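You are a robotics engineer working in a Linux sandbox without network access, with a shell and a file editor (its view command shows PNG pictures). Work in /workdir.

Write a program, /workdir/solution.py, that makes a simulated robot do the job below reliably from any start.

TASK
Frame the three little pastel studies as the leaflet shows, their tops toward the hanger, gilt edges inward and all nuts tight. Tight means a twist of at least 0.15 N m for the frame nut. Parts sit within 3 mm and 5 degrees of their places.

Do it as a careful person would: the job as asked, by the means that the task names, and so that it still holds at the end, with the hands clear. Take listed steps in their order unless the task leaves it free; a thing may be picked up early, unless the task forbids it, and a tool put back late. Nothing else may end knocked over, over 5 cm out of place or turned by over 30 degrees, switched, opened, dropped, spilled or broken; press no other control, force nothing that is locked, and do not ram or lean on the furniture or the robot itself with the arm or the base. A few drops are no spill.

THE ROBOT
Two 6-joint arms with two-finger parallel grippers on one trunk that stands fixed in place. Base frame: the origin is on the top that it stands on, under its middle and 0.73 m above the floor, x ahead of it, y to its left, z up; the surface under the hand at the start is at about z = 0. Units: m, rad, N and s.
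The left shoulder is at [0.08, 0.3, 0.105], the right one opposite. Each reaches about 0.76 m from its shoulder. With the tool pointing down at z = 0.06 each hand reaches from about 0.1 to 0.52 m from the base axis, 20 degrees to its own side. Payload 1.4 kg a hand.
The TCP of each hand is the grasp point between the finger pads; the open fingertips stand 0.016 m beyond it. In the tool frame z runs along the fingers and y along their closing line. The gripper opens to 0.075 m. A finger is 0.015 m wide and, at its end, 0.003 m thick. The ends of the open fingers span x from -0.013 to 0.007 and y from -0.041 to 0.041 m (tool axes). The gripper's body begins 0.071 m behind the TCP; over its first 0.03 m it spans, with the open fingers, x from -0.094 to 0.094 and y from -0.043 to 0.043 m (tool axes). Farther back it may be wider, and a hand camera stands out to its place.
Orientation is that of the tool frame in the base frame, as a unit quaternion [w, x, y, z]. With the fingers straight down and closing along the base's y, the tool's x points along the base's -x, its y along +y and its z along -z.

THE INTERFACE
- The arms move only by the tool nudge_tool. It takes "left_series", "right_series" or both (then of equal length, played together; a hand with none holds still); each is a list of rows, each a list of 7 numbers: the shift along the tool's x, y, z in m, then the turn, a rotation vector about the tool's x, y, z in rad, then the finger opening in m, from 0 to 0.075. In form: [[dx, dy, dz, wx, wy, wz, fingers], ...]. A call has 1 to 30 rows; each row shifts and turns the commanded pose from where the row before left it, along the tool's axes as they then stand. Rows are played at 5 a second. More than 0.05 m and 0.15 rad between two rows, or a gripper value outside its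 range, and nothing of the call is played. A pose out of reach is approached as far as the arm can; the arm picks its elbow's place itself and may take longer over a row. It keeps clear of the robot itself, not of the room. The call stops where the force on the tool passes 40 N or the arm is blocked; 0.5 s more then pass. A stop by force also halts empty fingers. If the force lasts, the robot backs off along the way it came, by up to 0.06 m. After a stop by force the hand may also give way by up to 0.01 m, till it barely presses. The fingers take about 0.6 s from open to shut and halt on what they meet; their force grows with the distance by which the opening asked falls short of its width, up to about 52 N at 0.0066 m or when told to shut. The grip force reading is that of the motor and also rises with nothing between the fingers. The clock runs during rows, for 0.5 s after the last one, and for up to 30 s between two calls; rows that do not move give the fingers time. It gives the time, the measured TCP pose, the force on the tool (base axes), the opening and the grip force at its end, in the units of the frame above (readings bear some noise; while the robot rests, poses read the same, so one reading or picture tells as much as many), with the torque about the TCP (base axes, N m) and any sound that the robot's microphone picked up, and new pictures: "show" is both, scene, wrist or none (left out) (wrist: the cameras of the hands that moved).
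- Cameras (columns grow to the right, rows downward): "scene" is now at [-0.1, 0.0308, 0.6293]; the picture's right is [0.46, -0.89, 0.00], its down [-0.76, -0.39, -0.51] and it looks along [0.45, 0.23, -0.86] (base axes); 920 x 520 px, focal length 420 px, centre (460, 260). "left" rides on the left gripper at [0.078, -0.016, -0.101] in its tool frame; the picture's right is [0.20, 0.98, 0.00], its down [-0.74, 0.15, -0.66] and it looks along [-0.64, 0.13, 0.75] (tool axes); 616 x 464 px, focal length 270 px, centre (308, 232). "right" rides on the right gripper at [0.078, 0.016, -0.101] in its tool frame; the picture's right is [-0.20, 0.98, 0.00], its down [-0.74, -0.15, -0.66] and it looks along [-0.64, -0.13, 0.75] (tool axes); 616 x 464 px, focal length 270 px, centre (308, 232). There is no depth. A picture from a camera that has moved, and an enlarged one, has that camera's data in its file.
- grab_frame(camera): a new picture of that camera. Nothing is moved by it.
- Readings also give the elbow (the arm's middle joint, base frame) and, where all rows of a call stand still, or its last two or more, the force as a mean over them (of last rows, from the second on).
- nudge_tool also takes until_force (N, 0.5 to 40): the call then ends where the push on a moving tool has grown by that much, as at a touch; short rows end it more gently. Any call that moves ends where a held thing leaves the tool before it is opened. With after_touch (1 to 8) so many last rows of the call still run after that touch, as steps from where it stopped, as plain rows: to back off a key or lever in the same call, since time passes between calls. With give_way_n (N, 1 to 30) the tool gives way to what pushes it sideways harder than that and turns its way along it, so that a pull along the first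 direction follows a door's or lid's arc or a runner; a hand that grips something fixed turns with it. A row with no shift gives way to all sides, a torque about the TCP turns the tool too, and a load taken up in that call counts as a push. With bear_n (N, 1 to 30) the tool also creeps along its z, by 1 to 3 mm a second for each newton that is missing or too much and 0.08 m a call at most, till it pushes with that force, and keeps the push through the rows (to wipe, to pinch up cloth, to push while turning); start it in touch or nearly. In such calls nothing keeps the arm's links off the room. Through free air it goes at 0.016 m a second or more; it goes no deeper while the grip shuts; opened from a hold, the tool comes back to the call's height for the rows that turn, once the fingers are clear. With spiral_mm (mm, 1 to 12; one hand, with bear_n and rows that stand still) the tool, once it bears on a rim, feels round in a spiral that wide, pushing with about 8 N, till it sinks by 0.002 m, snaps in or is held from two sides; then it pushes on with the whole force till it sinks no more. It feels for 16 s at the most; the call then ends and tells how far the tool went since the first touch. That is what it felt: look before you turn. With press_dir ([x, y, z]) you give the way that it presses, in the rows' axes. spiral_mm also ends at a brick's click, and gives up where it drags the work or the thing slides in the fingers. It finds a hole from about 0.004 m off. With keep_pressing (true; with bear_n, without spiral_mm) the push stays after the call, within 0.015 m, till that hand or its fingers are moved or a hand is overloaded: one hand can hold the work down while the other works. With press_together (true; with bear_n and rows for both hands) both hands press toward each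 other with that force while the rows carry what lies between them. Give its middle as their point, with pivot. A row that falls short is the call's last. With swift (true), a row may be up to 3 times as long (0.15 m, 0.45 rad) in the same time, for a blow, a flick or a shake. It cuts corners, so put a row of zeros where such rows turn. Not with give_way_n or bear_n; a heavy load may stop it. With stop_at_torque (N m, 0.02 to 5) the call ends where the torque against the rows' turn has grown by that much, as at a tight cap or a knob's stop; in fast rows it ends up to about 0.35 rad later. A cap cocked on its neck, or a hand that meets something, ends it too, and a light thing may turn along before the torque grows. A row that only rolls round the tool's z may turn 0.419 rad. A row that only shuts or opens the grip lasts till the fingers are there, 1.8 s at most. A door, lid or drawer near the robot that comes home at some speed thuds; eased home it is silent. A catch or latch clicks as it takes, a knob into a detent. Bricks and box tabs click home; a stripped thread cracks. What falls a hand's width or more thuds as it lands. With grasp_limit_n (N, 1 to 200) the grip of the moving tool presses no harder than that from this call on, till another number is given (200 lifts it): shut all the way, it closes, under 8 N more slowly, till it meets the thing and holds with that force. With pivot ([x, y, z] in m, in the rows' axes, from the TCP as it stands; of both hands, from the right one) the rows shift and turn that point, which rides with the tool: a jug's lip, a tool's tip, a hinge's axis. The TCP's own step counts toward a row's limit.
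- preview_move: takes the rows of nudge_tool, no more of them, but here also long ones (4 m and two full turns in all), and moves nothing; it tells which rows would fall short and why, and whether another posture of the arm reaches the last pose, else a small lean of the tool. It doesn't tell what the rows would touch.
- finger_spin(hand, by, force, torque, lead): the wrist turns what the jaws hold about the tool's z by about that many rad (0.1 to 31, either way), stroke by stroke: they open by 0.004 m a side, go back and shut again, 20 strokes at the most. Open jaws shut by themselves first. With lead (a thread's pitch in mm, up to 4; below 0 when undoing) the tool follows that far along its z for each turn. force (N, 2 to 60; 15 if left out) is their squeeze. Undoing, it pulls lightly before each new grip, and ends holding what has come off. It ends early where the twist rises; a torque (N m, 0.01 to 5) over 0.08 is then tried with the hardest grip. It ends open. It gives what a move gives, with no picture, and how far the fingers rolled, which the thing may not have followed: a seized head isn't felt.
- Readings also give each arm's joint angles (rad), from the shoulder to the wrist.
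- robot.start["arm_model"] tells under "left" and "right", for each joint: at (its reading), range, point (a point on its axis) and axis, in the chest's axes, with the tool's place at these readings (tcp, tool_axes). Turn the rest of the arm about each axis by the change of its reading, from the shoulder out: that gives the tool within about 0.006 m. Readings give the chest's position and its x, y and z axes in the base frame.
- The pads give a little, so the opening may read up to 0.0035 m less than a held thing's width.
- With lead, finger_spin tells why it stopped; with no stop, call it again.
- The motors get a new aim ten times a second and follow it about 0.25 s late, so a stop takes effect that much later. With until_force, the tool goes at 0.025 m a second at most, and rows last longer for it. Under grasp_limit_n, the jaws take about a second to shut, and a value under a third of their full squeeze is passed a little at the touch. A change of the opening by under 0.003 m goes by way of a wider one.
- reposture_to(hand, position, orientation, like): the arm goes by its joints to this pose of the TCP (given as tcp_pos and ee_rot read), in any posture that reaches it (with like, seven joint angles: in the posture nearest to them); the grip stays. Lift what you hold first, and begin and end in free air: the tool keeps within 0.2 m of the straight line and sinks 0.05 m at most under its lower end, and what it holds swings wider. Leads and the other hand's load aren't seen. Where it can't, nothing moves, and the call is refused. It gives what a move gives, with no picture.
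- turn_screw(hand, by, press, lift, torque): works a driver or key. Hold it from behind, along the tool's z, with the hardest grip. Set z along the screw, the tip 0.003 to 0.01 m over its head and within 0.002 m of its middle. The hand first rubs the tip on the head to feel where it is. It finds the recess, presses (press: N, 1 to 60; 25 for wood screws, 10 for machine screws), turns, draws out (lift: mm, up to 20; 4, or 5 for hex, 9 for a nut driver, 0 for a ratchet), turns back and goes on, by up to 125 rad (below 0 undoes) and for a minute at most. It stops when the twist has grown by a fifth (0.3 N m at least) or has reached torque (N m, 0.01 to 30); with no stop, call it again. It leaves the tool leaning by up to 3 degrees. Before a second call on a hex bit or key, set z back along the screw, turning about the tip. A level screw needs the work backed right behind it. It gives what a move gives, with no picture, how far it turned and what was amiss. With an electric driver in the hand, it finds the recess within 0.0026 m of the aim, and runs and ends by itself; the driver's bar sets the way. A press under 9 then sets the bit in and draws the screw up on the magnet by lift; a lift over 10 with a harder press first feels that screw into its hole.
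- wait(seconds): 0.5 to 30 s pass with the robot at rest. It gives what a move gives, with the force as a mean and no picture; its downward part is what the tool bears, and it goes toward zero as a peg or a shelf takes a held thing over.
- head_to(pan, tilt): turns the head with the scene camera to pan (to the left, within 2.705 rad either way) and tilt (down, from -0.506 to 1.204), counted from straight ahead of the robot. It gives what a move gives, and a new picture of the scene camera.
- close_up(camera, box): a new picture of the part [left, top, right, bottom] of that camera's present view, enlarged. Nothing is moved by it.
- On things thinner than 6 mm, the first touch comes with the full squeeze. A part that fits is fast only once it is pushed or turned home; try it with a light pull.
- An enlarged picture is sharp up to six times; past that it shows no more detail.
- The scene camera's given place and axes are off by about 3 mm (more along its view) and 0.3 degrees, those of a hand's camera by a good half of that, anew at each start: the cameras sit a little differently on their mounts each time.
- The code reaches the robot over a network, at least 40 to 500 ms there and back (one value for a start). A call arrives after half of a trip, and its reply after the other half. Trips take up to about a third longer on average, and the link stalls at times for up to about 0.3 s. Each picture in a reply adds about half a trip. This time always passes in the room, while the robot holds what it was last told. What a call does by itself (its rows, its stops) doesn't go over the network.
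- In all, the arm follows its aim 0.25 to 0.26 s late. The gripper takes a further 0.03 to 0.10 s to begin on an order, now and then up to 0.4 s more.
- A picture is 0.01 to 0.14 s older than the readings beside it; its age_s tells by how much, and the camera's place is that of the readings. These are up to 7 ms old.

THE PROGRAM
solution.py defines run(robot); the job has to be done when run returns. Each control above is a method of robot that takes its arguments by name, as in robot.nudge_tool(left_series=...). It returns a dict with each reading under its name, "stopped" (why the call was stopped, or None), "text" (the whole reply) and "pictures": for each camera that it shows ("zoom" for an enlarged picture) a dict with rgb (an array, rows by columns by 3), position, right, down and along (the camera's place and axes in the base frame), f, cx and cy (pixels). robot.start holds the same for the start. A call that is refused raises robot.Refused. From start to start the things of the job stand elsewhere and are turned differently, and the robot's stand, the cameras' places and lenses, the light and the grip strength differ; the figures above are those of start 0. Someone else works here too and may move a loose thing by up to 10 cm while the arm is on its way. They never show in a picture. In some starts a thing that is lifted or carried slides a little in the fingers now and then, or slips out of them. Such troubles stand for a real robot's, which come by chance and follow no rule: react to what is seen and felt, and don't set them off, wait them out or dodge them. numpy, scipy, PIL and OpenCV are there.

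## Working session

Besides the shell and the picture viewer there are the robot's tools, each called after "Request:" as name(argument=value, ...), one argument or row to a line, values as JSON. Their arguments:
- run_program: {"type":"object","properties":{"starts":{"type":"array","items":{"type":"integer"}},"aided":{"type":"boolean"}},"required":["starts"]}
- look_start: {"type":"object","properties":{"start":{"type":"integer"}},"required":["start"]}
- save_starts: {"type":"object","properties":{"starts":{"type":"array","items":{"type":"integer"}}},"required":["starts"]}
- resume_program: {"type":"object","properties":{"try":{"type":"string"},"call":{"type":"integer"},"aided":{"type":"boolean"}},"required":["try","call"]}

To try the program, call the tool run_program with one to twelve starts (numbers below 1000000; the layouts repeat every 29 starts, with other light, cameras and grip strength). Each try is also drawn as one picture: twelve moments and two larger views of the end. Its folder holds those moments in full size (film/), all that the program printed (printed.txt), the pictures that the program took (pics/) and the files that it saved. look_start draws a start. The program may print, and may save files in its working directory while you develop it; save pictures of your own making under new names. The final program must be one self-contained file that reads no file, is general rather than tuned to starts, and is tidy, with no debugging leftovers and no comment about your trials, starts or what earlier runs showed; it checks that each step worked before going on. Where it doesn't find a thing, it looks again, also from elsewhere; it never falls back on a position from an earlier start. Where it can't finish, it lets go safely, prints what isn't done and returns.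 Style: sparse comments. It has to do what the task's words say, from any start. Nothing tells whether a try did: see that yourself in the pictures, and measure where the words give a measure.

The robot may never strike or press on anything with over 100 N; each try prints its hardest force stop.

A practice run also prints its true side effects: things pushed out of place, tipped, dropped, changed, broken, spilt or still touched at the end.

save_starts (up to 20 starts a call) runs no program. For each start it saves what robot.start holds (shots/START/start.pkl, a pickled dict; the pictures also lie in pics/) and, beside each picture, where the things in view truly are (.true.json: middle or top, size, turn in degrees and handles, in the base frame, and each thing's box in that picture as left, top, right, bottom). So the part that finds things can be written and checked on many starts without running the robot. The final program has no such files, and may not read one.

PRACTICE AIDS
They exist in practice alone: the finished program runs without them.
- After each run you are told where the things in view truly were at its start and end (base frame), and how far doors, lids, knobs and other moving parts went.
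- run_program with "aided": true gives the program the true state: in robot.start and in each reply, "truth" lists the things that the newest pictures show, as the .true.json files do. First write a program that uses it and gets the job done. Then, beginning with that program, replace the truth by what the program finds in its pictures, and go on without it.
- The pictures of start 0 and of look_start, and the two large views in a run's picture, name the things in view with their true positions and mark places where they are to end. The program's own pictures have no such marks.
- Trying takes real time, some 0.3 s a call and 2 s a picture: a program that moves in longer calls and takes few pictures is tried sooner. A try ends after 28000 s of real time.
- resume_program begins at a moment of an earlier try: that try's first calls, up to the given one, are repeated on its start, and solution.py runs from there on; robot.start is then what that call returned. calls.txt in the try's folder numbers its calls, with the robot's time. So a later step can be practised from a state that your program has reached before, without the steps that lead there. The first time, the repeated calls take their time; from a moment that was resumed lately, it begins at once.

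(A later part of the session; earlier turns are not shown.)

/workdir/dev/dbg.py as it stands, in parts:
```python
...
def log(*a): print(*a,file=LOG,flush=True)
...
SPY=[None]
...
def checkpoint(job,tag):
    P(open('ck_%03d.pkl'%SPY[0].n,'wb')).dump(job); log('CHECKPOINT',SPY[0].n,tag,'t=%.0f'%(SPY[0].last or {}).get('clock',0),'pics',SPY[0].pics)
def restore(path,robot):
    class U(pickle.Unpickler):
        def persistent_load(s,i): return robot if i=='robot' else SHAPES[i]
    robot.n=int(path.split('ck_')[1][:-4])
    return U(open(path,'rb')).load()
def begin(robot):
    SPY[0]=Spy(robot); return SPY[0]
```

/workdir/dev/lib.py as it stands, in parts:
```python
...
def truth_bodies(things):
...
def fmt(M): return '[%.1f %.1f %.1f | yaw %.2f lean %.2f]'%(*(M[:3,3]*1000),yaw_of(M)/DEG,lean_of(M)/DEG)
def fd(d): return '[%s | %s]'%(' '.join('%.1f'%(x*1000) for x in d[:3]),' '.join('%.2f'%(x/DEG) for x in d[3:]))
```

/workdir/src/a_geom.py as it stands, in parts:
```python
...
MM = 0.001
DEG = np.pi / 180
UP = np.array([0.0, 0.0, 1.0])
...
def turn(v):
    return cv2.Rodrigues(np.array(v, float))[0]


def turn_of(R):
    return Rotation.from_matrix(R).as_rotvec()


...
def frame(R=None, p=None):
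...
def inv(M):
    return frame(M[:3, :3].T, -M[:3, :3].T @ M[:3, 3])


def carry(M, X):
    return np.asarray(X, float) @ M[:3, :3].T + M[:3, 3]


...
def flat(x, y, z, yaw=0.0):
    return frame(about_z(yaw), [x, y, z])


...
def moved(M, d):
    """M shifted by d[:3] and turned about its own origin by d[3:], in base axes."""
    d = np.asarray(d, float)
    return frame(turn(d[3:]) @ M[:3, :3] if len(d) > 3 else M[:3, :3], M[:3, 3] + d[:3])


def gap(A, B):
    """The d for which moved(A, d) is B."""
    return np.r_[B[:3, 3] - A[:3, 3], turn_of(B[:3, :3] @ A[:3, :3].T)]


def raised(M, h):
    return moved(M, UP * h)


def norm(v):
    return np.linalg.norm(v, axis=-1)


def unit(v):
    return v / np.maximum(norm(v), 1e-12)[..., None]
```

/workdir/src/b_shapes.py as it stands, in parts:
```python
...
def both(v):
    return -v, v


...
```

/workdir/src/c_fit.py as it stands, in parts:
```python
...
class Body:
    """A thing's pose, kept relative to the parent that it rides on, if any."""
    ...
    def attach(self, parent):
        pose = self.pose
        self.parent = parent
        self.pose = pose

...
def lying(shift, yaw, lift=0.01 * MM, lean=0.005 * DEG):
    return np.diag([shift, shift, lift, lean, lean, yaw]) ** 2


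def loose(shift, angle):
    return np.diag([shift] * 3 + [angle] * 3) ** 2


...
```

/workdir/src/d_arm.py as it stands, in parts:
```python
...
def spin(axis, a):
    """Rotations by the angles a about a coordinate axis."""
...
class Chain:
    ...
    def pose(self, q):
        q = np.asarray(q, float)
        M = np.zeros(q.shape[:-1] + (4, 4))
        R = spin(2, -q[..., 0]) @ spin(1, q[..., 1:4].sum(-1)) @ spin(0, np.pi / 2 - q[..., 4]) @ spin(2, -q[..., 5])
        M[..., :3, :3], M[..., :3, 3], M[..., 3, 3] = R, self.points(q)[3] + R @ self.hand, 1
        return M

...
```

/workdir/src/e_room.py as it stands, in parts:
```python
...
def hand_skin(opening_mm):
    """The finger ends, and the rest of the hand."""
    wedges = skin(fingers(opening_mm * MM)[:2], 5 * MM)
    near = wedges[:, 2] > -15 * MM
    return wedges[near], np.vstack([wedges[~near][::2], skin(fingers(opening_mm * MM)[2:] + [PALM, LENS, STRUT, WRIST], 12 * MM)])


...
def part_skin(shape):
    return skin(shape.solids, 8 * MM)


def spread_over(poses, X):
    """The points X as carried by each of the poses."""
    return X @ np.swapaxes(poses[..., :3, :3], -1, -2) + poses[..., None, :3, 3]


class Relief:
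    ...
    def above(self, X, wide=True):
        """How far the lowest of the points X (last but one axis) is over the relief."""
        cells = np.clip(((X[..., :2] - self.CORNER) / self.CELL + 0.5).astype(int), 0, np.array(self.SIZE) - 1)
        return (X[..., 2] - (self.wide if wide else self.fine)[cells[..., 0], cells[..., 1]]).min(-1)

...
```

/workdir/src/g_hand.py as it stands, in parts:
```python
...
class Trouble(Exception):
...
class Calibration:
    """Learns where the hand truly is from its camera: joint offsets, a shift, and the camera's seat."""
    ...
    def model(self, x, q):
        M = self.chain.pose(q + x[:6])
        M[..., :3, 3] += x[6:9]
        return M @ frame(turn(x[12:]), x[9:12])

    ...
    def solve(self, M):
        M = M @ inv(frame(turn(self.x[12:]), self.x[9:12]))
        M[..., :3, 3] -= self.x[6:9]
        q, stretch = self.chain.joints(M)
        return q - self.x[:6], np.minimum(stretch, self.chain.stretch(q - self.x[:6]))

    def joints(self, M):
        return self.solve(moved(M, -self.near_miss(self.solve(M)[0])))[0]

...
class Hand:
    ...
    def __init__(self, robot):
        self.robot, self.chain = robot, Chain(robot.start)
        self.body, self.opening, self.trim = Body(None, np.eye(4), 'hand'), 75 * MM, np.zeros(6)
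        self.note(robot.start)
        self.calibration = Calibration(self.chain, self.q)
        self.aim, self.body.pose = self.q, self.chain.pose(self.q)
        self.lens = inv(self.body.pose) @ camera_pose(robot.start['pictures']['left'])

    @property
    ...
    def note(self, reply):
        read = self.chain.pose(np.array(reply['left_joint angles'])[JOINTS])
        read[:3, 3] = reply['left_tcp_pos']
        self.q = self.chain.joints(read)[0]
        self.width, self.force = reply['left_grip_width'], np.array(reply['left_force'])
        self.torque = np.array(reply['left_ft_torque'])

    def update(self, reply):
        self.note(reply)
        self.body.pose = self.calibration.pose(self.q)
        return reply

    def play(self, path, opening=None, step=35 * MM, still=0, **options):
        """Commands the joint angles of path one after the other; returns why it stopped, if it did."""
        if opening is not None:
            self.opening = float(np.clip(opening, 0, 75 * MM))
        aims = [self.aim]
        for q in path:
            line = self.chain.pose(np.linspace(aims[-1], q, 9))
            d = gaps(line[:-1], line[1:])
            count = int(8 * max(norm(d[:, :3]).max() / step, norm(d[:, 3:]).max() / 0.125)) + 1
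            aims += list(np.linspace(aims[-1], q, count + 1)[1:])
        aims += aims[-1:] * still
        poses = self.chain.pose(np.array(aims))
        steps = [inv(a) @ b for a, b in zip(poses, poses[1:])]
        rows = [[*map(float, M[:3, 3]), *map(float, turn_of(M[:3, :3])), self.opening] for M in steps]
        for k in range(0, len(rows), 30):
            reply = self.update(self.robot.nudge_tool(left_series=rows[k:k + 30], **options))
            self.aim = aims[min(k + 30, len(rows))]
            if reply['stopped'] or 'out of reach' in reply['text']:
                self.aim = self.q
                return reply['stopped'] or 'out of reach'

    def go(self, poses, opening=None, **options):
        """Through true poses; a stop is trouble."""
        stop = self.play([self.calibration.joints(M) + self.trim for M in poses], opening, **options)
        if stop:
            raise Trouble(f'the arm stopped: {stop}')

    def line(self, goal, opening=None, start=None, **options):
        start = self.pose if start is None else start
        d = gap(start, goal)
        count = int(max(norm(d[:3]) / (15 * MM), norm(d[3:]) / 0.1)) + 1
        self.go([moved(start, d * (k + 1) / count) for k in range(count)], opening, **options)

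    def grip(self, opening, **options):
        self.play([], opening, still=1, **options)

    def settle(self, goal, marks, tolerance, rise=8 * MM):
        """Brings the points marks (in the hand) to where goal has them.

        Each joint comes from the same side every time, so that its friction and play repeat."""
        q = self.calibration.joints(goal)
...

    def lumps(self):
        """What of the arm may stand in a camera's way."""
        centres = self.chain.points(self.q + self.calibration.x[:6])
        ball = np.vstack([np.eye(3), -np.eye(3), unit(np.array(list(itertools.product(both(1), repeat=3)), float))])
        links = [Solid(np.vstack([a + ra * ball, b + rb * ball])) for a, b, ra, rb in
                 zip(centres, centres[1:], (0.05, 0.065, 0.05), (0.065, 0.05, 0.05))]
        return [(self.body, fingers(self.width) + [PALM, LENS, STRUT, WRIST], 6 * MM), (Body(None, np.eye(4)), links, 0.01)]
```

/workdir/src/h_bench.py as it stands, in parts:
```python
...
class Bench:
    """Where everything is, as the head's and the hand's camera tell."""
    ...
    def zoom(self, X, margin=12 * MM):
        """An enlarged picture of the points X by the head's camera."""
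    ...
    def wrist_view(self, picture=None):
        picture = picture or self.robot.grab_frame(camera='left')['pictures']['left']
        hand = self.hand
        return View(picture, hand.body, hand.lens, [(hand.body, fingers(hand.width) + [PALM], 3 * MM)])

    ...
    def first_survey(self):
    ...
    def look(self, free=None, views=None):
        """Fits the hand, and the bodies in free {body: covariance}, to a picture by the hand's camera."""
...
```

```bash
cd /workdir; cat $(ls -d runs/* | tail -1)/log.txt | cut -c1-400; ls runs
```

```text
['stopped', 'text', 'clock', 'left_tcp_pos', 'left_ee_rot', 'left_force', 'left_ft_torque', 'left_grip_width', 'left_grip_force', 'left_joint angles', 'left_elbow', 'right_tcp_pos', 'right_ee_rot', 'right_force', 'right_ft_torque', 'right_grip_width', 'right_grip_force', 'right_joint angles', 'right_elbow', 'chest position', 'chest axes', 'head pan, tilt', 'taken', 'pictures', 'arm_model']
[0.9 -0.1 -3.8 | 0.20 0.20 -0.29] [ 0.06  0.46  0.24 -0.48  0.13 -0.25]
[0.9 -0.1 -3.8 | 0.20 0.20 -0.29] [ 0.06  0.46  0.24 -0.48  0.13 -0.25]
[0.9 -0.1 -3.8 | 0.20 0.20 -0.29] [ 0.06  0.46  0.24 -0.48  0.13 -0.25]
[0.9 -0.1 -3.8 | 0.20 0.20 -0.17] [ 0.07  0.45  0.26 -0.48  0.15 -0.13]
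[0.9 -0.1 -3.8 | 0.20 0.20 -0.17] [ 0.07  0.45  0.26 -0.48  0.15 -0.13]
wait [1.0 -0.0 -3.7 | 0.20 0.20 -0.17]
wait [1.0 -0.0 -3.7 | 0.20 0.20 -0.17]
   [-0.6 0.5 -1.7 | 0.09 0.39 0.04] [-0.04  0.21  0.07  0.12  0.04 -0.01]
   [-0.8 -0.5 -1.2 | 0.19 0.32 -0.12] [0.17 0.17 0.   0.17 0.15 0.03]
   [-0.4 -0.8 -1.7 | 0.16 0.09 -0.12] [ 0.21  0.06  0.29 -0.23  0.16  0.07]
   [-0.9 0.2 -2.1 | 0.19 0.32 -0.00] [ 0.06  0.11  0.28 -0.05  0.15  0.04]
   [-1.0 0.2 -2.8 | 0.17 0.32 -0.00] [ 0.05  0.09  0.46 -0.21  0.13  0.03]
   [-0.6 0.6 -1.2 | 0.14 -0.02 -0.00] [-0.01 -0.16  0.45 -0.3   0.14 -0.03]
step 6.0 mean [-0.8 0.0 -1.8 | 0.16 0.23 -0.03] sd [0.2 0.5 0.6 | 0.03 0.15 0.06]
   [-1.1 0.8 -0.3 | 0.18 0.20 0.06] [-0.03 -0.07  0.11  0.19  0.15  0.01]
   [-0.2 0.5 -0.4 | 0.14 -0.02 -0.00] [-0.01 -0.07  0.16 -0.1   0.14 -0.03]
   [0.5 0.6 1.3 | 0.13 -0.19 -0.06] [-0.04 -0.07 -0.19  0.09  0.14 -0.12]
   [-0.8 0.2 -0.7 | 0.14 -0.02 -0.00] [ 0.06 -0.19  0.38 -0.19  0.15  0.04]
   [-0.0 -0.0 0.5 | 0.13 -0.08 -0.00] [ 0.07 -0.07 -0.04  0.04  0.15  0.05]
   [-1.2 -0.1 -0.4 | 0.17 0.20 -0.12] [ 0.11 -0.04  0.09  0.17  0.14 -0.03]
step 1.5 mean [-0.5 0.3 -0.0 | 0.15 0.01 -0.02] sd [0.6 0.3 0.7 | 0.02 0.15 0.05]
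   [-1.5 0.3 -2.3 | 0.17 0.20 -0.00] [ 0.06 -0.13  0.63 -0.28  0.15  0.04]
   [-1.0 0.7 -2.4 | 0.04 -0.01 0.04] [-0.07 -0.25  0.85 -0.61  0.03 -0.03]
   [-2.6 0.1 -5.3 | 0.11 0.56 -0.13] [ 0.05 -0.01  1.13 -0.56  0.02 -0.09]
   [-2.2 0.4 -3.3 | 0.06 0.16 -0.07] [-0.   -0.32  1.12 -0.63  0.03 -0.08]
   [-2.1 0.6 -4.4 | 0.06 0.16 -0.07] [-0.04 -0.29  1.34 -0.88  0.02 -0.11]
   [-3.3 -0.0 -5.1 | 0.08 0.33 -0.13] [ 0.08 -0.37  1.56 -0.85  0.02 -0.05]
step 0.5 mean [-2.2 0.3 -3.8 | 0.09 0.24 -0.06] sd [0.7 0.2 1.2 | 0.04 0.18 0.06]
   [-2.8 0.1 -4.7 | 0.05 0.16 -0.13] [ 0.06 -0.42  1.56 -0.97  0.02 -0.08]
   [-2.8 0.5 -5.0 | 0.05 0.16 -0.02] [-0.   -0.44  1.65 -1.04  0.03 -0.02]
   [-2.8 0.2 -4.1 | 0.07 0.28 -0.02] [ 0.05 -0.33  1.3  -0.68  0.03  0.03]
   [-3.0 0.8 -4.2 | 0.06 0.22 -0.02] [-0.05 -0.44  1.46 -0.8   0.02 -0.07]
   [-2.9 0.6 -4.0 | 0.05 0.16 -0.02] [-0.02 -0.46  1.45 -0.82  0.02 -0.04]
   [-2.7 0.9 -4.1 | 0.07 0.22 0.04] [-0.06 -0.38  1.36 -0.76  0.03 -0.03]
   [-2.0 0.8 -3.4 | 0.02 -0.07 -0.02] [-0.07 -0.48  1.37 -0.96  0.02 -0.09]
   [-3.2 0.8 -4.8 | 0.08 0.33 0.10] [-0.03 -0.37  1.5  -0.79  0.04  0.06]
   [-3.1 0.3 -5.1 | 0.05 0.16 -0.02] [ 0.04 -0.46  1.71 -1.07  0.03  0.02]
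   [-2.8 0.2 -4.7 | 0.04 0.11 -0.02] [ 0.05 -0.45  1.61 -1.05  0.03  0.03]
1mm calls mean [-2.9 0.5 -4.4 | 0.05 0.17 -0.01] sd [0.3 0.3 0.5 | 0.01 0.10 0.05]
real 66.32008409500122
002_start1
004_start0
005_start0
006_start0
007_start6
007_start7
007_start9
008_start11
008_start14
008_start2
008_start20
008_start23
008_start27
008_start3
008_start5
009_start5
009_start6
010_start6
```

```bash
cd /workdir; sed -n '1,3p;45,48p' runs/010_start6/calls.txt | cut -c1-600; ls runs/010_start6
```

```text
1 2.6 s nudge_tool
2 3.8 s head_to
3 3.9 s close_up
45 69.5 s nudge_tool
46 71.2 s nudge_tool
47 72.0 s nudge_tool
48 76.0 s nudge_tool
calls.txt
film
film.png
log.txt
pics
printed.txt
solution.py
```

```bash
cd /workdir; cat > solution.py <<'E'
import sys; sys.path.insert(0,'/workdir/dev')
from dbg import *
def run(robot):
    robot=begin(robot); b=restore('/workdir/runs/009_start6/ck_015.pkl',robot); h=b.hand
    M0=h.chain.pose(h.q)
    def rows(R,tag):
        r=robot.nudge_tool(left_series=[list(map(float,x))+[0.075] for x in R]); h.update(r)
        d=gap(np.eye(4),inv(M0)@h.chain.pose(h.q)); log(tag,fd(d),'t',r['clock'],r['left_force'])
    for k in range(4): rows([[0,0,0.00004,0,0,0.0004]]*30,'tiny')
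    for k in range(4): rows([[0,0,-0.00014,0,0,-0.0014]]*30,'small')
    rows([[0,0,0.012,0,0,0.12]],'back')
    for n,s in ((16,0.0005),(4,0.002),(1,0.008)):
        for k in range(6):
            rows([[0,0,-0.008,0,0,0]],'      up'); rows([[0,0,s,0,0,0]]*n,'down %d'%n)
E
```

```text
(no output)
```

Request:
resume_program(
  try="009_start6",
  call=15,
)

```text
start 6: the program ran to its end; ended at 138 s after 45 calls; force stops 0; side effects: none; picture: runs/011_start6/film.png
truly, at the start (base frame, m): frame back middle [0.519, 0.138, 0.039], turned 178.0 degrees; little hill study middle [0.412, 0.295, 0.017], turned 178.0 degrees; little birch study middle [0.568, 0.289, 0.017], turned 178.0 degrees; little pear study middle [0.49, 0.292, 0.017], turned 178.0 degrees; long spacer middle [0.755, 0.298, 0.018], turned 178.0 degrees; short spacer middle [0.224, 0.08, 0.018], turned -92.0 degrees; long moulding middle [0.339, 0.141, 0.016], turned -92.0 degrees; short moulding middle [0.231, 0.25, 0.016], turned -92.0 degrees; long spacer middle [0.753, 0.25, 0.018], turned 178.0 degrees; short spacer middle [0.169, 0.082, 0.018], turned -92.0 degrees; long moulding middle [0.283, 0.143, 0.016], turned -92.0 degrees; short moulding middle [0.176, 0.252, 0.016], turned -92.0 degrees; glazing sheet middle [0.765, 0.025, 0.036], turned -92.0 degrees; frame nut middle [0.766, 0.2, 0.016], turned 178.0 degrees; frame nut middle [0.706, 0.202, 0.016], turned 178.0 degrees; frame nut middle [0.345, 0.316, 0.016], turned 178.0 degrees
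truly, at the end (base frame, m): frame back middle [0.519, 0.138, 0.039], turned 178.0 degrees; little hill study middle [0.412, 0.295, 0.017], turned 178.0 degrees; little birch study middle [0.568, 0.289, 0.017], turned 178.0 degrees; little pear study middle [0.49, 0.292, 0.017], turned 178.0 degrees; long spacer middle [0.755, 0.298, 0.018], turned 178.0 degrees; short spacer middle [0.224, 0.08, 0.018], turned -92.0 degrees; long moulding middle [0.339, 0.141, 0.016], turned -92.0 degrees; short moulding middle [0.231, 0.25, 0.016], turned -92.0 degrees; long spacer middle [0.753, 0.25, 0.018], turned 178.0 degrees; short spacer middle [0.169, 0.082, 0.018], turned -92.0 degrees; long moulding middle [0.283, 0.143, 0.016], turned -92.0 degrees; short moulding middle [0.176, 0.252, 0.016], turned -92.0 degrees; glazing sheet middle [0.765, 0.025, 0.036], turned -92.0 degrees; frame nut middle [0.766, 0.2, 0.016], turned 178.0 degrees; frame nut middle [0.345, 0.316, 0.016], turned 178.0 degrees; frame nut middle [0.289, 0.318, 0.016], turned 178.0 degrees
```

```bash
cd /workdir; cat $(ls -d runs/* | tail -1)/log.txt | cut -c1-400
```

```text
tiny [-0.1 0.2 -3.3 | 0.04 0.10 0.23] t 41.6 [-1.3, -0.6, 0.0]
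tiny [-0.2 1.0 -2.3 | -0.01 0.10 0.63] t 48.2 [-5.3, 0.0, -1.2]
tiny [-0.1 1.5 -2.5 | 0.16 0.11 1.60] t 54.8 [-1.0, 0.3, -1.5]
tiny [-0.3 1.4 -2.8 | 0.16 0.11 1.89] t 61.3 [-0.8, 0.1, 0.2]
small [0.5 -0.2 -5.6 | 0.15 0.25 0.23] t 67.9 [0.8, -0.4, -0.1]
small [0.6 -0.0 -7.9 | 0.25 0.32 -2.35] t 74.5 [2.6, 0.3, 0.9]
small [0.1 0.7 -11.2 | 0.11 0.42 -4.59] t 81.1 [1.4, 0.0, -0.5]
small [-0.5 2.5 -13.6 | -0.22 0.25 -7.16] t 87.6 [0.1, 1.1, -0.6]
back [-0.5 1.6 -5.6 | 0.52 0.43 -0.81] t 88.4 [2.4, -1.9, 2.5]
      up [0.4 2.0 -9.7 | 0.37 0.33 -0.70] t 89.2 [-2.8, 0.8, -0.8]
down 16 [-0.1 1.0 -6.0 | 0.48 0.32 -0.58] t 92.9 [0.1, -0.5, 0.1]
      up [0.6 1.1 -11.1 | 0.31 0.32 -0.58] t 93.7 [-2.4, 0.5, -1.2]
down 16 [0.5 0.4 -6.3 | 0.48 0.34 -0.47] t 97.5 [-0.6, -0.7, -0.1]
      up [-0.2 1.4 -9.6 | 0.08 0.28 -0.57] t 98.3 [-7.5, -0.1, -5.1]
down 16 [0.6 0.1 -6.2 | 0.54 0.35 -0.47] t 102.0 [-0.4, -0.8, 0.4]
      up [-0.0 2.3 -8.7 | -0.15 0.24 -0.68] t 102.8 [-7.7, 1.0, -3.9]
down 16 [-0.0 -0.2 -5.5 | 0.42 0.30 -0.58] t 106.6 [-1.3, 0.1, 0.4]
      up [-0.7 -0.0 -10.2 | 0.20 0.27 -0.63] t 107.4 [3.6, -1.2, 0.6]
down 16 [0.6 2.0 -3.1 | 0.14 0.30 -0.35] t 111.1 [1.9, 0.5, 0.7]
      up [0.9 2.4 -7.2 | -0.15 0.27 -0.46] t 111.9 [-0.8, -0.3, -1.7]
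down 16 [0.3 0.6 -4.7 | 0.48 0.32 -0.58] t 115.7 [0.5, 0.5, 0.8]
      up [0.0 1.4 -8.2 | 0.08 0.28 -0.46] t 116.5 [2.1, 0.9, -0.7]
down 4 [0.2 -0.4 -6.2 | 0.54 0.33 -0.47] t 117.8 [0.7, 0.4, 1.0]
      up [1.1 0.8 -9.5 | 0.14 0.30 -0.46] t 118.6 [4.5, 0.2, 0.0]
down 4 [-0.4 0.4 -5.6 | 0.42 0.30 -0.58] t 120.1 [3.2, -1.1, 2.8]
      up [0.8 1.2 -9.6 | 0.14 0.30 -0.46] t 120.9 [3.6, -0.4, -0.3]
down 4 [0.2 0.2 -5.6 | 0.42 0.32 -0.58] t 122.2 [1.5, -0.7, 0.2]
      up [0.9 0.8 -9.9 | 0.25 0.32 -0.46] t 123.0 [-1.8, 0.4, -2.2]
down 4 [0.1 0.0 -6.0 | 0.42 0.32 -0.58] t 124.4 [3.5, -0.3, 1.4]
      up [-0.2 0.6 -9.4 | 0.25 0.28 -0.69] t 125.4 [-8.9, 0.3, -5.1]
down 4 [0.0 0.3 -5.1 | 0.31 0.31 -0.46] t 126.8 [-0.3, -0.2, 0.6]
      up [-0.2 1.7 -8.9 | -0.09 0.26 -0.46] t 127.6 [-0.2, 0.0, -0.7]
down 4 [0.1 1.1 -4.3 | 0.25 0.30 -0.58] t 128.9 [1.1, 0.1, 2.1]
      up [0.1 2.9 -7.2 | -0.15 0.26 -0.57] t 129.7 [-2.1, 0.4, -2.8]
down 1 [-0.5 0.9 -4.1 | 0.25 0.28 -0.52] t 130.5 [1.3, -0.8, 1.6]
      up [-0.2 3.6 -7.5 | -0.26 0.24 -0.45] t 131.2 [3.7, 0.3, -2.7]
down 1 [-0.2 2.0 -3.2 | 0.08 0.26 -0.57] t 132.0 [1.8, -0.4, 2.1]
      up [-0.6 2.6 -8.0 | -0.15 0.24 -0.51] t 132.8 [-5.0, 1.3, -3.2]
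down 1 [-0.6 1.6 -3.8 | 0.14 0.27 -0.52] t 133.6 [-0.2, 0.9, 1.1]
      up [-0.4 2.1 -8.5 | -0.03 0.25 -0.51] t 134.3 [-0.1, -0.1, -0.8]
down 1 [-0.2 1.1 -4.3 | 0.37 0.29 -0.58] t 135.1 [2.1, 0.6, 0.8]
      up [0.5 2.3 -8.3 | 0.08 0.28 -0.46] t 136.1 [-0.3, -0.4, -0.9]
down 1 [0.3 -0.1 -5.5 | 0.42 0.32 -0.47] t 136.9 [0.5, -0.5, 2.2]
      up [0.0 1.7 -9.6 | 0.03 0.27 -0.46] t 137.7 [0.8, 0.0, -3.2]
down 1 [-0.5 0.4 -5.8 | 0.31 0.29 -0.58] t 138.4 [1.2, 0.0, 0.5]
```

```bash
cd /workdir; python3 - <<'E'
s=open('src/a_geom.py').read()
s=s.replace('''def raised(M, h):
    return moved(M, UP * h)''','''def raised(M, h):
    M = np.array(M)
    M[..., 2, 3] += h
    return M


def swung(M, v, centre):
    """M turned by the rotation vector v about the point centre."""
    R = turn(v)
    return frame(R, centre - R @ centre) @ M


def between(A, B, step=0.015):
    """Poses along the straight way from A to B, without A."""
    d = gap(A, B)
    count = int(max(norm(d[:3]), norm(d[3:]) * 0.15) / step) + 1
    return np.array([moved(A, d * (k + 1) / count) for k in range(count)])''')
open('src/a_geom.py','w').write(s)

s=open('src/g_hand.py').read()
a=s.index("        poses = self.chain.pose(np.array(aims))"); b=s.index("    def go(self")
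s=s[:a]+'''        for k in range(1, len(aims), 30):
            rows = []
            for self.aim in aims[k:k + 30]:
                M = inv(self.command) @ self.chain.pose(self.aim)
                row = np.r_[M[:3, 3], turn_of(M[:3, :3]), self.opening].round(4)
                self.command = self.command @ frame(turn(row[3:6]), row[:3])
                rows.append(row.tolist())
            reply = self.update(self.robot.nudge_tool(left_series=rows, **options))
            if reply['stopped'] or 'out of reach' in reply['text']:
                self.rebase()
                return reply['stopped'] or 'out of reach'

    def rebase(self):
        self.aim, self.command, self.trim = self.q, self.chain.pose(self.q), np.zeros(6)

    def must(self, path, opening=None, **options):
        stop = self.play(path, opening, **options)
        if stop:
            raise Trouble(f'the arm stopped: {stop}')

'''+s[b:]
a=s.index("    def go(self"); b=s.index("    def lumps")
s=s[:a]+'''    def go(self, poses, opening=None, **options):
        self.must([self.calibration.joints(M) + self.trim for M in poses], opening, **options)

    def grip(self, opening, **options):
        self.must([], opening, still=1, **options)

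    def settle(self, goal, marks, tolerance, rise=0.0, calls=9):
        """Sinks by rise onto goal in short steps, trimming the aim till the points marks (in the hand) are there."""
        for k in range(calls):
            left = max(rise - (k + 1) * 2 * MM, 0)
            q = self.calibration.joints(raised(goal, left))
            self.must([q + self.trim], step=10 * MM)
            self.trim = np.clip(self.trim + 0.6 * (q - self.q), -3 * DEG, 3 * DEG)
            miss = carry(self.pose, marks) - carry(goal, marks)
            if not left and norm(miss[:, :2]).max() < tolerance and np.abs(miss[:, 2]).max() < tolerance + 1 * MM:
                break
        return norm(miss[:, :2]).max()

'''+s[b:]
s=s.replace('''        self.body, self.opening, self.trim = Body(None, np.eye(4), 'hand'), 75 * MM, np.zeros(6)
        self.note(robot.start)
        self.calibration = Calibration(self.chain, self.q)
        self.aim, self.body.pose = self.q, self.chain.pose(self.q)
''','''        self.note(robot.start)
        self.rebase()
        self.body, self.opening = Body(None, self.command, 'hand'), 75 * MM
        self.calibration = Calibration(self.chain, self.q)
''')
open('src/g_hand.py','w').write(s)
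E
cat > src/i_plan.py <<'E'
# ---------------------------------------------------------------- where parts go and how to hold them

DOWN = np.diag([-1.0, 1.0, -1.0])
FINGER_END = np.array([[6, 0, 17], [-3, 0, 17], [-14, 0, 2]]) * MM
PAD = np.array([0, 0, 10 * MM])
BACK_OFF = frame(None, [0, 0, -32 * MM])


class Slot:
    """A place on the back. entry is the height over it at which the part first meets its guide."""

    def __init__(self, stage, shape, x, y, z, yaw, entry, name=''):
        self.stage, self.shape, self.name, self.entry = stage, shape, name or shape.name, entry * MM
        turns = (0, 180) if shape in (LONG_SPACER, SHORT_SPACER, GLAZING) else (0,)
        self.poses = [flat(x * MM, y * MM, z * MM, (yaw + t) * DEG) for t in turns]
        self.part = None


def make_slots():
    slots = [Slot(0, STUDY, x, 0, BOARD - POCKET_DEPTH, 0, POCKET_DEPTH, name) for name, x in POCKETS.items()]
    slots += [Slot(1, LONG_SPACER, 0, y, BOARD, 0, STUD_TOP - BOARD) for y in both(68)]
    slots += [Slot(2, SHORT_SPACER, x, 0, BOARD, 90, 18) for x in both(125)]
    slots += [Slot(3, GLAZING, 0, 0, 30, 0, STUD_TOP - 30)]
    slots += [Slot(4, LONG_MOULDING, 0, y, 33, 180 * (y > 0), STUD_TOP - 33) for y in both(68)]
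    slots += [Slot(5, SHORT_MOULDING, x, 0, 33, np.sign(x) * 90, STUD_TOP - 40) for x in both(125)]
    return slots + [Slot(6, NUT, x, y, 47, 0, STUD_TOP - 47) for x, y in STUDS]


def girth(shape):
    return shape.size[{STUDY: 0, GLAZING: 2}.get(shape, 1)]


def marks_of(shape):
    """The points of a part that have to meet their places."""
    return shape.holes if len(shape.holes) else shape.corners[shape.corners[:, 2] == 0]


def straddle(shape, yaw, along, pitch, roll=0.0):
    """The hand across a part, with the lower finger's end just over the part's underside."""
    R = spin(0, roll) @ spin(1, pitch) @ DOWN
    lowest = (FINGER_END @ R.T)[:, 2].min() - abs(np.sin(roll)) * girth(shape) / 2
    p = np.array([along, 0, 0]) - R @ PAD
    p[2] = (4.5 * MM if shape in (STUDY, NUT) else 3 * MM) - lowest - abs(roll) * 15 * MM
    return flat(0, 0, 0, yaw) @ frame(R, p)


@functools.lru_cache(None)
def grips(shape, dragging=False):
    """Hand poses in the part's frame, and what speaks against each."""
    if shape is STUDY:
        options = [(yaw, 0, pitch, roll) for yaw in (90, 270) for pitch in (-10, 0, 10) for roll in range(-12, 13, 3)]
    elif shape is NUT:
        options = [(yaw, 0, pitch, 0) for yaw in range(0, 360, 15) for pitch in (range(-40, 41, 10) if dragging else [0])]
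    else:
        reach = shape.size[0] / MM / 2 - (10 if shape in (LONG_SPACER, SHORT_SPACER) else 37)
        reach = reach if dragging else min(reach, 40)
        options = [(yaw, along, pitch, 0) for yaw in (0, 180) for along in np.linspace(-reach, reach, 11 if dragging else 7)
                   for pitch in range(-40, 41, 5)]
    poses = [straddle(shape, yaw * DEG, along * MM, pitch * DEG, roll * DEG) for yaw, along, pitch, roll in options]
    return np.array(poses), np.array([(along / (150 if dragging else 40)) ** 2 + (pitch / 25) ** 2 + abs(roll) / 8
                                      for _, along, pitch, roll in options])


def tipped(goal, angle):
    """A study's pose with one corner lowest, to be slid into its pocket's corner; and that way, in base axes."""
    corner = np.array([-np.sign(angle), 1, 0]) * STUDY.size / 2
    pose = goal @ swung(np.eye(4), [-2.5 * DEG, -angle, 0], corner)
    return pose, goal[:3, :3] @ np.sign(corner)


def goals_of(slot, back):
    """The poses in which a part may be let go at slot, and what speaks against each."""
    if slot.shape is STUDY:
        return [(tipped(back @ slot.poses[0], s * a * DEG)[0], (a - 4) / 20) for a in range(4, 33, 4) for s in both(1)]
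    return [(back @ M, 0.0) for M in slot.poses]


class Planner:
    def __init__(self, bench):
        self.bench, self.hand, self.ease = bench, bench.hand, bench.hand.calibration.ease

    def fits(self, relief, poses, opening):
        tips, rest = relief.hand(poses, opening)
        return (tips > -0.5 * MM) & (rest > 3 * MM)

    def opening_for(self, relief, pose, shape):
        """The widest sensible opening with which the hand gets to pose, or None."""
        for spare in (18 * MM, 12 * MM, 7 * MM):
            opening = min(girth(shape) + spare, 75 * MM)
            if self.fits(relief, np.array([pose, pose @ BACK_OFF]), opening).all():
                return opening

    def grip_for(self, shape, pose, goals, rise, relief):
        """The best way to take a part from pose to one of the goals: cost, grip and goal; or None.

        relief() gives the table without the part."""
        held, costs = grips(shape)
        picks = pose @ held
        taking = np.minimum(self.ease(picks), self.ease(picks @ BACK_OFF))
        held, costs, picks, taking = (v[taking > 0] for v in (held, costs, picks, taking))
        if not len(held):
            return None
        places = np.array([goal for goal, _ in goals])[:, None] @ held
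        ease = np.minimum(np.minimum(self.ease(places), self.ease(raised(places, rise))), taking)
        total = np.where(ease > 0, costs + np.array([[c] for _, c in goals]) + 2 * (1 - ease) ** 2, np.inf)
        order = np.argsort(total, axis=None)[:min(40, np.isfinite(total).sum())]
        room = relief() if len(order) else None
        for g, k in zip(*np.unravel_index(order, total.shape)):
            if self.opening_for(room, picks[k], shape) and self.fits(room, places[g, k], girth(shape) + 6 * MM):
                return total[g, k], held[k], goals[g][0]

    def lifted(self, q, height):
        """The angles nearest to q that have the hand at least that high."""
        calibration, chain = self.hand.calibration, self.hand.chain
        M = calibration.model(calibration.x, q)
        M[2, 3] = max(M[2, 3], height)
        for _ in range(6):
            q, stretch = calibration.solve(M)
            M[:2, 3] -= unit(M[:2, 3] - chain.foot[:2]) * max(8 * MM - stretch, 0)
        return np.clip(q, chain.low + 2 * DEG, chain.high - 2 * DEG)

    def headroom(self, relief, a, b, opening, load, wide):
        """The least clearance of hand and load between the angles a and b."""
        calibration = self.hand.calibration
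        poses = calibration.model(calibration.x, np.linspace(a, b, int(norm(b - a) / 0.035) + 2))
        tips, rest = hand_skin(int(round(opening / MM)))
        near = tips if load is None else np.vstack([tips, carry(load.local, part_skin(load.shape))])
        return min(relief.above(spread_over(poses, near), wide).min(), relief.above(spread_over(poses, rest)).min())

    def route(self, goal, opening):
        """Joint angles that lead over everything to the angles goal, as low as is safe."""
        load, start = self.bench.held, self.hand.q
        relief, best = self.bench.relief(load), (-np.inf, None)
        middle = self.hand.calibration.solve(frame(DOWN, self.hand.chain.foot + [0.28, -0.03, 0]))[0]
        middle[5] = (start[5] + goal[5]) / 2
        for detour in ([], [middle]):
            for height in np.arange(0.04, 0.2, 0.012):
                path = [start] + [self.lifted(q, height) for q in [start] + detour + [goal]] + [goal]
                ends = min(self.headroom(relief, a, b, opening, load, False) for a, b in (path[:2], path[-2:]))
                room = min(self.headroom(relief, a, b, opening, load, True) for a, b in zip(path[1:-2], path[2:-1]))
                room = min(room - 10 * MM, ends + 1 * MM)
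                if room > 0:
                    return path[1:]
                best = max(best, (room, path[1:]), key=lambda r: r[0])
        if best[0] < -12 * MM:
            raise Trouble('no free way')
        return best[1]
E
cat > src/j_job.py <<'E'
# ---------------------------------------------------------------- the job

class Job:
    def __init__(self, robot):
        self.bench = Bench(robot)
        self.hand, self.plan, self.slots = self.bench.hand, Planner(self.bench), make_slots()

    def travel(self, goal, opening=None):
        hand = self.hand
        hand.trim = np.zeros(6)
        wide = hand.width if self.bench.held else max(hand.width, opening or 0)
        hand.must(self.plan.route(hand.calibration.joints(goal), wide), opening, step=(25 if self.bench.held else 40) * MM)

    def warm_up(self):
        """A few looks from safely high up, to learn the arm's errors."""
        hand = self.hand
        for yaw, pitch, reach in ((0, 0, 0.3), (-80, 0, 0.27), (0, 25, 0.45), (80, 0, 0.35)):
            spot = np.r_[hand.chain.foot[:2] + reach * np.array([0.97, -0.24]), 0.125]
            q = hand.calibration.joints(frame(spin(2, yaw * DEG) @ spin(1, -pitch * DEG) @ DOWN, spot))
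            hand.must([np.clip(q, hand.chain.low + 2 * DEG, hand.chain.high - 2 * DEG)])
            self.bench.look()

    def take(self, part, grip, load=None):
        """Shuts the fingers on part; load is what then comes along."""
        bench, hand, load = self.bench, self.hand, load or part
        opening = self.plan.opening_for(bench.relief(part), part.pose @ grip, part.shape)
        if not opening:
            raise Trouble(f'no room for the fingers at the {part.name}')
        self.travel(part.pose @ grip @ BACK_OFF, opening)
        bench.look({load: lying(2 * MM, 1 * DEG)})
        if part.support < 0.55:
            raise Trouble(f'the {part.name} is not where it was')
        goal = part.pose @ grip
        hand.go(between(hand.pose, raised(goal, 4 * MM)), step=10 * MM)
        hand.settle(goal, PAD[None], 1.2 * MM, 4 * MM, 5)
        hand.grip(0)
        log('grip', part.name, hand.width, fd(gap(goal, hand.pose)))
        if abs(hand.width - girth(part.shape) + 1 * MM) > 4 * MM:
            raise Trouble(f'missed the {part.name}')
        across = part.pose[:3, 0 if part.shape is STUDY else 1]
        if part.shape is not NUT:
            axis = np.cross(across, hand.pose[:3, 1]) * np.sign(across @ hand.pose[:3, 1])
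            load.pose = swung(load.pose, axis, carry(hand.pose, PAD))
        middle = carry(inv(hand.pose) @ part.pose, UP * part.shape.size[2] / 2)
        if part is load:
            load.pose = moved(load.pose, -hand.pose[:3, 1] * middle[1] * 0.5)
        load.attach(hand.body)
        bench.held = load

    def let_go(self, part, spare=7 * MM):
        """Opens the fingers and draws them out."""
        bench, hand = self.bench, self.hand
        if bench.held:
            bench.held.attach(None)
            bench.held = None
        hand.grip(girth(part.shape) + spare)
        hand.go(between(hand.pose, hand.pose @ BACK_OFF), step=12 * MM)

    def inspect(self, slot, doubt=1.0):
        """Measures the held part against the back with both cameras."""
        bench, part = self.bench, self.bench.held
        spots = np.vstack([carry(part.pose, part.shape.corners), carry(bench.back.pose @ slot.poses[0], part.shape.corners)])
        views = [bench.wrist_view(), bench.zoom(spots)]
        for scale in (doubt, 4):
            before = part.local
            support, cov = bench.look({bench.back: lying(0.7 * MM * scale, 0.3 * DEG * scale),
                                       part: loose(2 * MM * scale, 2 * DEG * scale)}, views)
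            if part.support > 0.65 and support > 0.65:
                return
            part.local = before
        raise Trouble(f'lost sight of the {part.name} in the hand')

    def hand_for(self, pose):
        return pose @ inv(self.bench.held.local)

    def bring_over(self, slot, place, height, tolerance):
        """Brings the held part to that height over the pose place, which is given in the back's frame."""
        bench, hand, part = self.bench, self.hand, self.bench.held
        over = lambda h: self.hand_for(raised(bench.back.pose @ place, height + h))
        self.travel(over(8 * MM))
        for attempt in range(4):
            self.inspect(slot, 1.5 if attempt == 0 else 0.6)
            marks = carry(part.local, marks_of(part.shape))
            miss = carry(hand.pose, marks) - carry(over(0), marks)
            log('over', slot.name, (miss * 1000).round(1).tolist())
            if attempt and norm(miss[:, :2]).max() < 2 * tolerance and np.abs(miss[:, 2]).max() < 2 * MM:
                return
            hand.settle(over(0), marks, tolerance, 0 if attempt else 6 * MM)

    def seat_study(self, slot, goal):
        bench, hand, part = self.bench, self.hand, self.bench.held
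        place = inv(bench.back.pose) @ goal
        inward = np.sign(place[:3, 2] * [1, 1, 0])
        start = moved(place, -2 * MM * inward)
        self.bring_over(slot, start, slot.entry + 3 * MM, 0.7 * MM)
        at = lambda M, h: self.hand_for(raised(bench.back.pose @ M, h))
        hand.go([at(start, -1.5 * MM)], step=2 * MM)
        log('down', fd(gap(bench.back.pose @ place, part.pose)), hand.force)
        for push in (2.0, 3.5, 5.0):
            hand.go([at(moved(place, push * MM * inward), -1.5 * MM)], step=1.5 * MM)
            reached = (inv(bench.back.pose) @ part.pose)[:3, 3] - place[:3, 3]
            log('slid', fd(gap(bench.back.pose @ place, part.pose)), hand.force)
            if (reached * inward)[:2].min() > 0.3 * MM:
                break

    def place(self, slot, part, grip, goal):
        bench, hand = self.bench, self.hand
        place = inv(bench.back.pose) @ goal
        self.take(part, grip)
        hand.go([raised(hand.pose, 12 * MM)], step=8 * MM)
        if part.shape is STUDY:
            self.seat_study(slot, bench.back.pose @ place)
        else:
            self.bring_over(slot, place, slot.entry + 3 * MM, 0.5 * MM)
            at = lambda h: self.hand_for(raised(bench.back.pose @ place, h))
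            hand.go([at(slot.entry - 9 * MM)], step=2.5 * MM)
            log('entered', fd(gap(at(slot.entry - 9 * MM), hand.pose)), hand.force)
            self.inspect(slot)
            hand.go(between(hand.pose, at(-2 * MM)), step=5 * MM)
            log('down', fd(gap(at(0), hand.pose)), hand.force)
        self.let_go(part)
        part.pose = bench.back.pose @ min(slot.poses, key=lambda M: norm(gap(M, place)))
        part.attach(bench.back)
        slot.part = part
        nominal = part.local
        spots = carry(bench.back.pose, BACK.corners)
        bench.look({bench.back: lying(2 * MM, 1 * DEG), part: loose(1.5 * MM, 2 * DEG)}, [bench.wrist_view(), bench.zoom(spots)])
        log('SEATED?', slot.name, fd(gap(nominal, part.local)), part.support)
E
cat >> dev/dbg.py <<'E'
def truth(*names):
    log('  truth',[(t['name'][-12:],t['centre'],t['yaw'],t['tilt']) for t in SPY[0].truth or [] if any(n in t['name'] for n in names)])
E
cat > solution.py <<'E'
import sys; sys.path.insert(0,'/workdir/dev')
from dbg import *
def run(robot):
    robot=begin(robot); job=Job(robot); b=job.bench; h=b.hand
    t0=time.time()
    b.first_survey(); job.warm_up(); checkpoint(job,'warm')
    for slot in job.slots[:3]:
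        part=next(p for p in b.parts if p.name==slot.name)
        c,grip,goal=job.plan.grip_for(part.shape,part.pose,goals_of(slot,b.back.pose),slot.entry+12*MM,lambda:b.relief(part))
        log('PLAN',slot.name,c,fmt(grip),fmt(goal))
        job.place(slot,part,grip,goal); truth('study','back'); checkpoint(job,slot.name)
    log('real',time.time()-t0)
E
cat > dev/fake.py <<'E'
"""offline: planning from a saved start"""
from lib import *
import lib
lib.log=print
def offline(s=0,x=None):
    class R: start=pickle.load(open(f'/workdir/shots/{s}/start.pkl','rb'))
    job=Job(R); b=job.bench
    t=json.load(open(f'/workdir/shots/{s}/pics/000_scene.true.json'))['things']; B=truth_bodies(t)
    back=B[0].pose
    B.append(Body(NUT,back@flat(-0.235,0.162,0)))
    for p in b.parts:
        o=next(o for o in B if o.shape is p.shape and (p.shape is not STUDY or p.name in o.name)); B.remove(o); p.pose=o.pose
    b.leaflet.pose=back@flat(-0.056,-0.157,0); b.rest.pose=raised(b.parts[12].pose,-0.026)
    if x is not None: b.hand.calibration.x[:len(x)]=x
    return job
E
cat > /tmp/a.py <<'E'
import sys; sys.path.insert(0,'/workdir/dev')
from fake import *
for s in (0,14):
  job=offline(s); b=job.bench
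  for slot in job.slots[:3]:
    part=next(p for p in b.parts if p.name==slot.name); t0=time.time()
    c,grip,goal=job.plan.grip_for(part.shape,part.pose,goals_of(slot,b.back.pose),slot.entry+12*MM,lambda:b.relief(part))
    print(slot.name,c,fmt(grip),fmt(goal),goal[:3,2],time.time()-t0)
    p=job.plan.route(b.hand.calibration.joints(part.pose@grip@BACK_OFF),0.07); print([fmt(b.hand.chain.pose(q)) for q in p],time.time()-t0)
E
python3 /tmp/a.py
```

```text
pear 0.0 [0.0 0.0 21.5 | yaw 0.00 lean 180.00] [426.7 156.3 21.7 | yaw 1.00 lean 4.72] [-0.0705  0.0424  0.9966] 0.1635589599609375
['[397.8 296.7 112.3 | yaw 30.01 lean 178.97]', '[464.0 299.0 62.5 | yaw 82.87 lean 180.00]', '[464.0 299.0 62.5 | yaw 82.87 lean 180.00]'] 0.17363810539245605
birch 0.6896982407726482 [-0.5 0.0 22.1 | yaw -90.00 lean 177.00] [500.9 157.6 21.7 | yaw 1.00 lean 4.72] [0.069  0.0448 0.9966] 0.00667572021484375
['[397.8 296.7 112.3 | yaw 30.01 lean 178.97]', '[539.8 300.0 63.0 | yaw -89.00 lean 177.00]', '[539.8 300.0 63.0 | yaw -89.00 lean 177.00]'] 0.016254901885986328
hill 0.4 [0.0 0.0 21.5 | yaw 0.00 lean 180.00] [574.0 158.9 25.2 | yaw 1.00 lean 12.26] [-0.2086  0.0397  0.9772] 0.00784611701965332
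['[397.8 296.7 112.3 | yaw 30.01 lean 178.97]', '[386.0 298.0 62.5 | yaw 0.00 lean 180.00]', '[386.0 298.0 62.5 | yaw 0.00 lean 180.00]'] 0.017925024032592773
pear 0.0003578449562461774 [0.0 0.0 21.5 | yaw 0.00 lean 180.00] [450.3 147.9 21.7 | yaw -1.00 lean 4.72] [0.0705 0.0424 0.9966] 0.007897377014160156
['[398.8 296.6 112.3 | yaw 44.20 lean 178.98]', '[491.0 289.0 62.5 | yaw 0.00 lean 180.00]', '[491.0 289.0 62.5 | yaw 0.00 lean 180.00]'] 0.017626047134399414
birch 1.1265338045811337 [-1.6 0.0 23.0 | yaw -90.00 lean 171.00] [524.1 146.6 21.7 | yaw -1.00 lean 4.72] [-0.069   0.0448  0.9966] 0.0073964595794677734
['[398.8 296.6 112.3 | yaw 44.20 lean 178.98]', '[562.4 288.1 63.6 | yaw -91.00 lean 171.00]', '[562.4 288.1 63.6 | yaw -91.00 lean 171.00]'] 0.02016901969909668
hill 0.7070412325091013 [0.0 0.0 21.5 | yaw 0.00 lean 180.00] [596.9 145.4 27.0 | yaw -1.00 lean 16.19] [-0.2748  0.0479  0.9603] 0.006972789764404297
['[398.8 296.6 112.3 | yaw 44.20 lean 178.98]', '[413.0 290.0 62.5 | yaw 0.00 lean 180.00]', '[413.0 290.0 62.5 | yaw 0.00 lean 180.00]'] 0.015955209732055664
```

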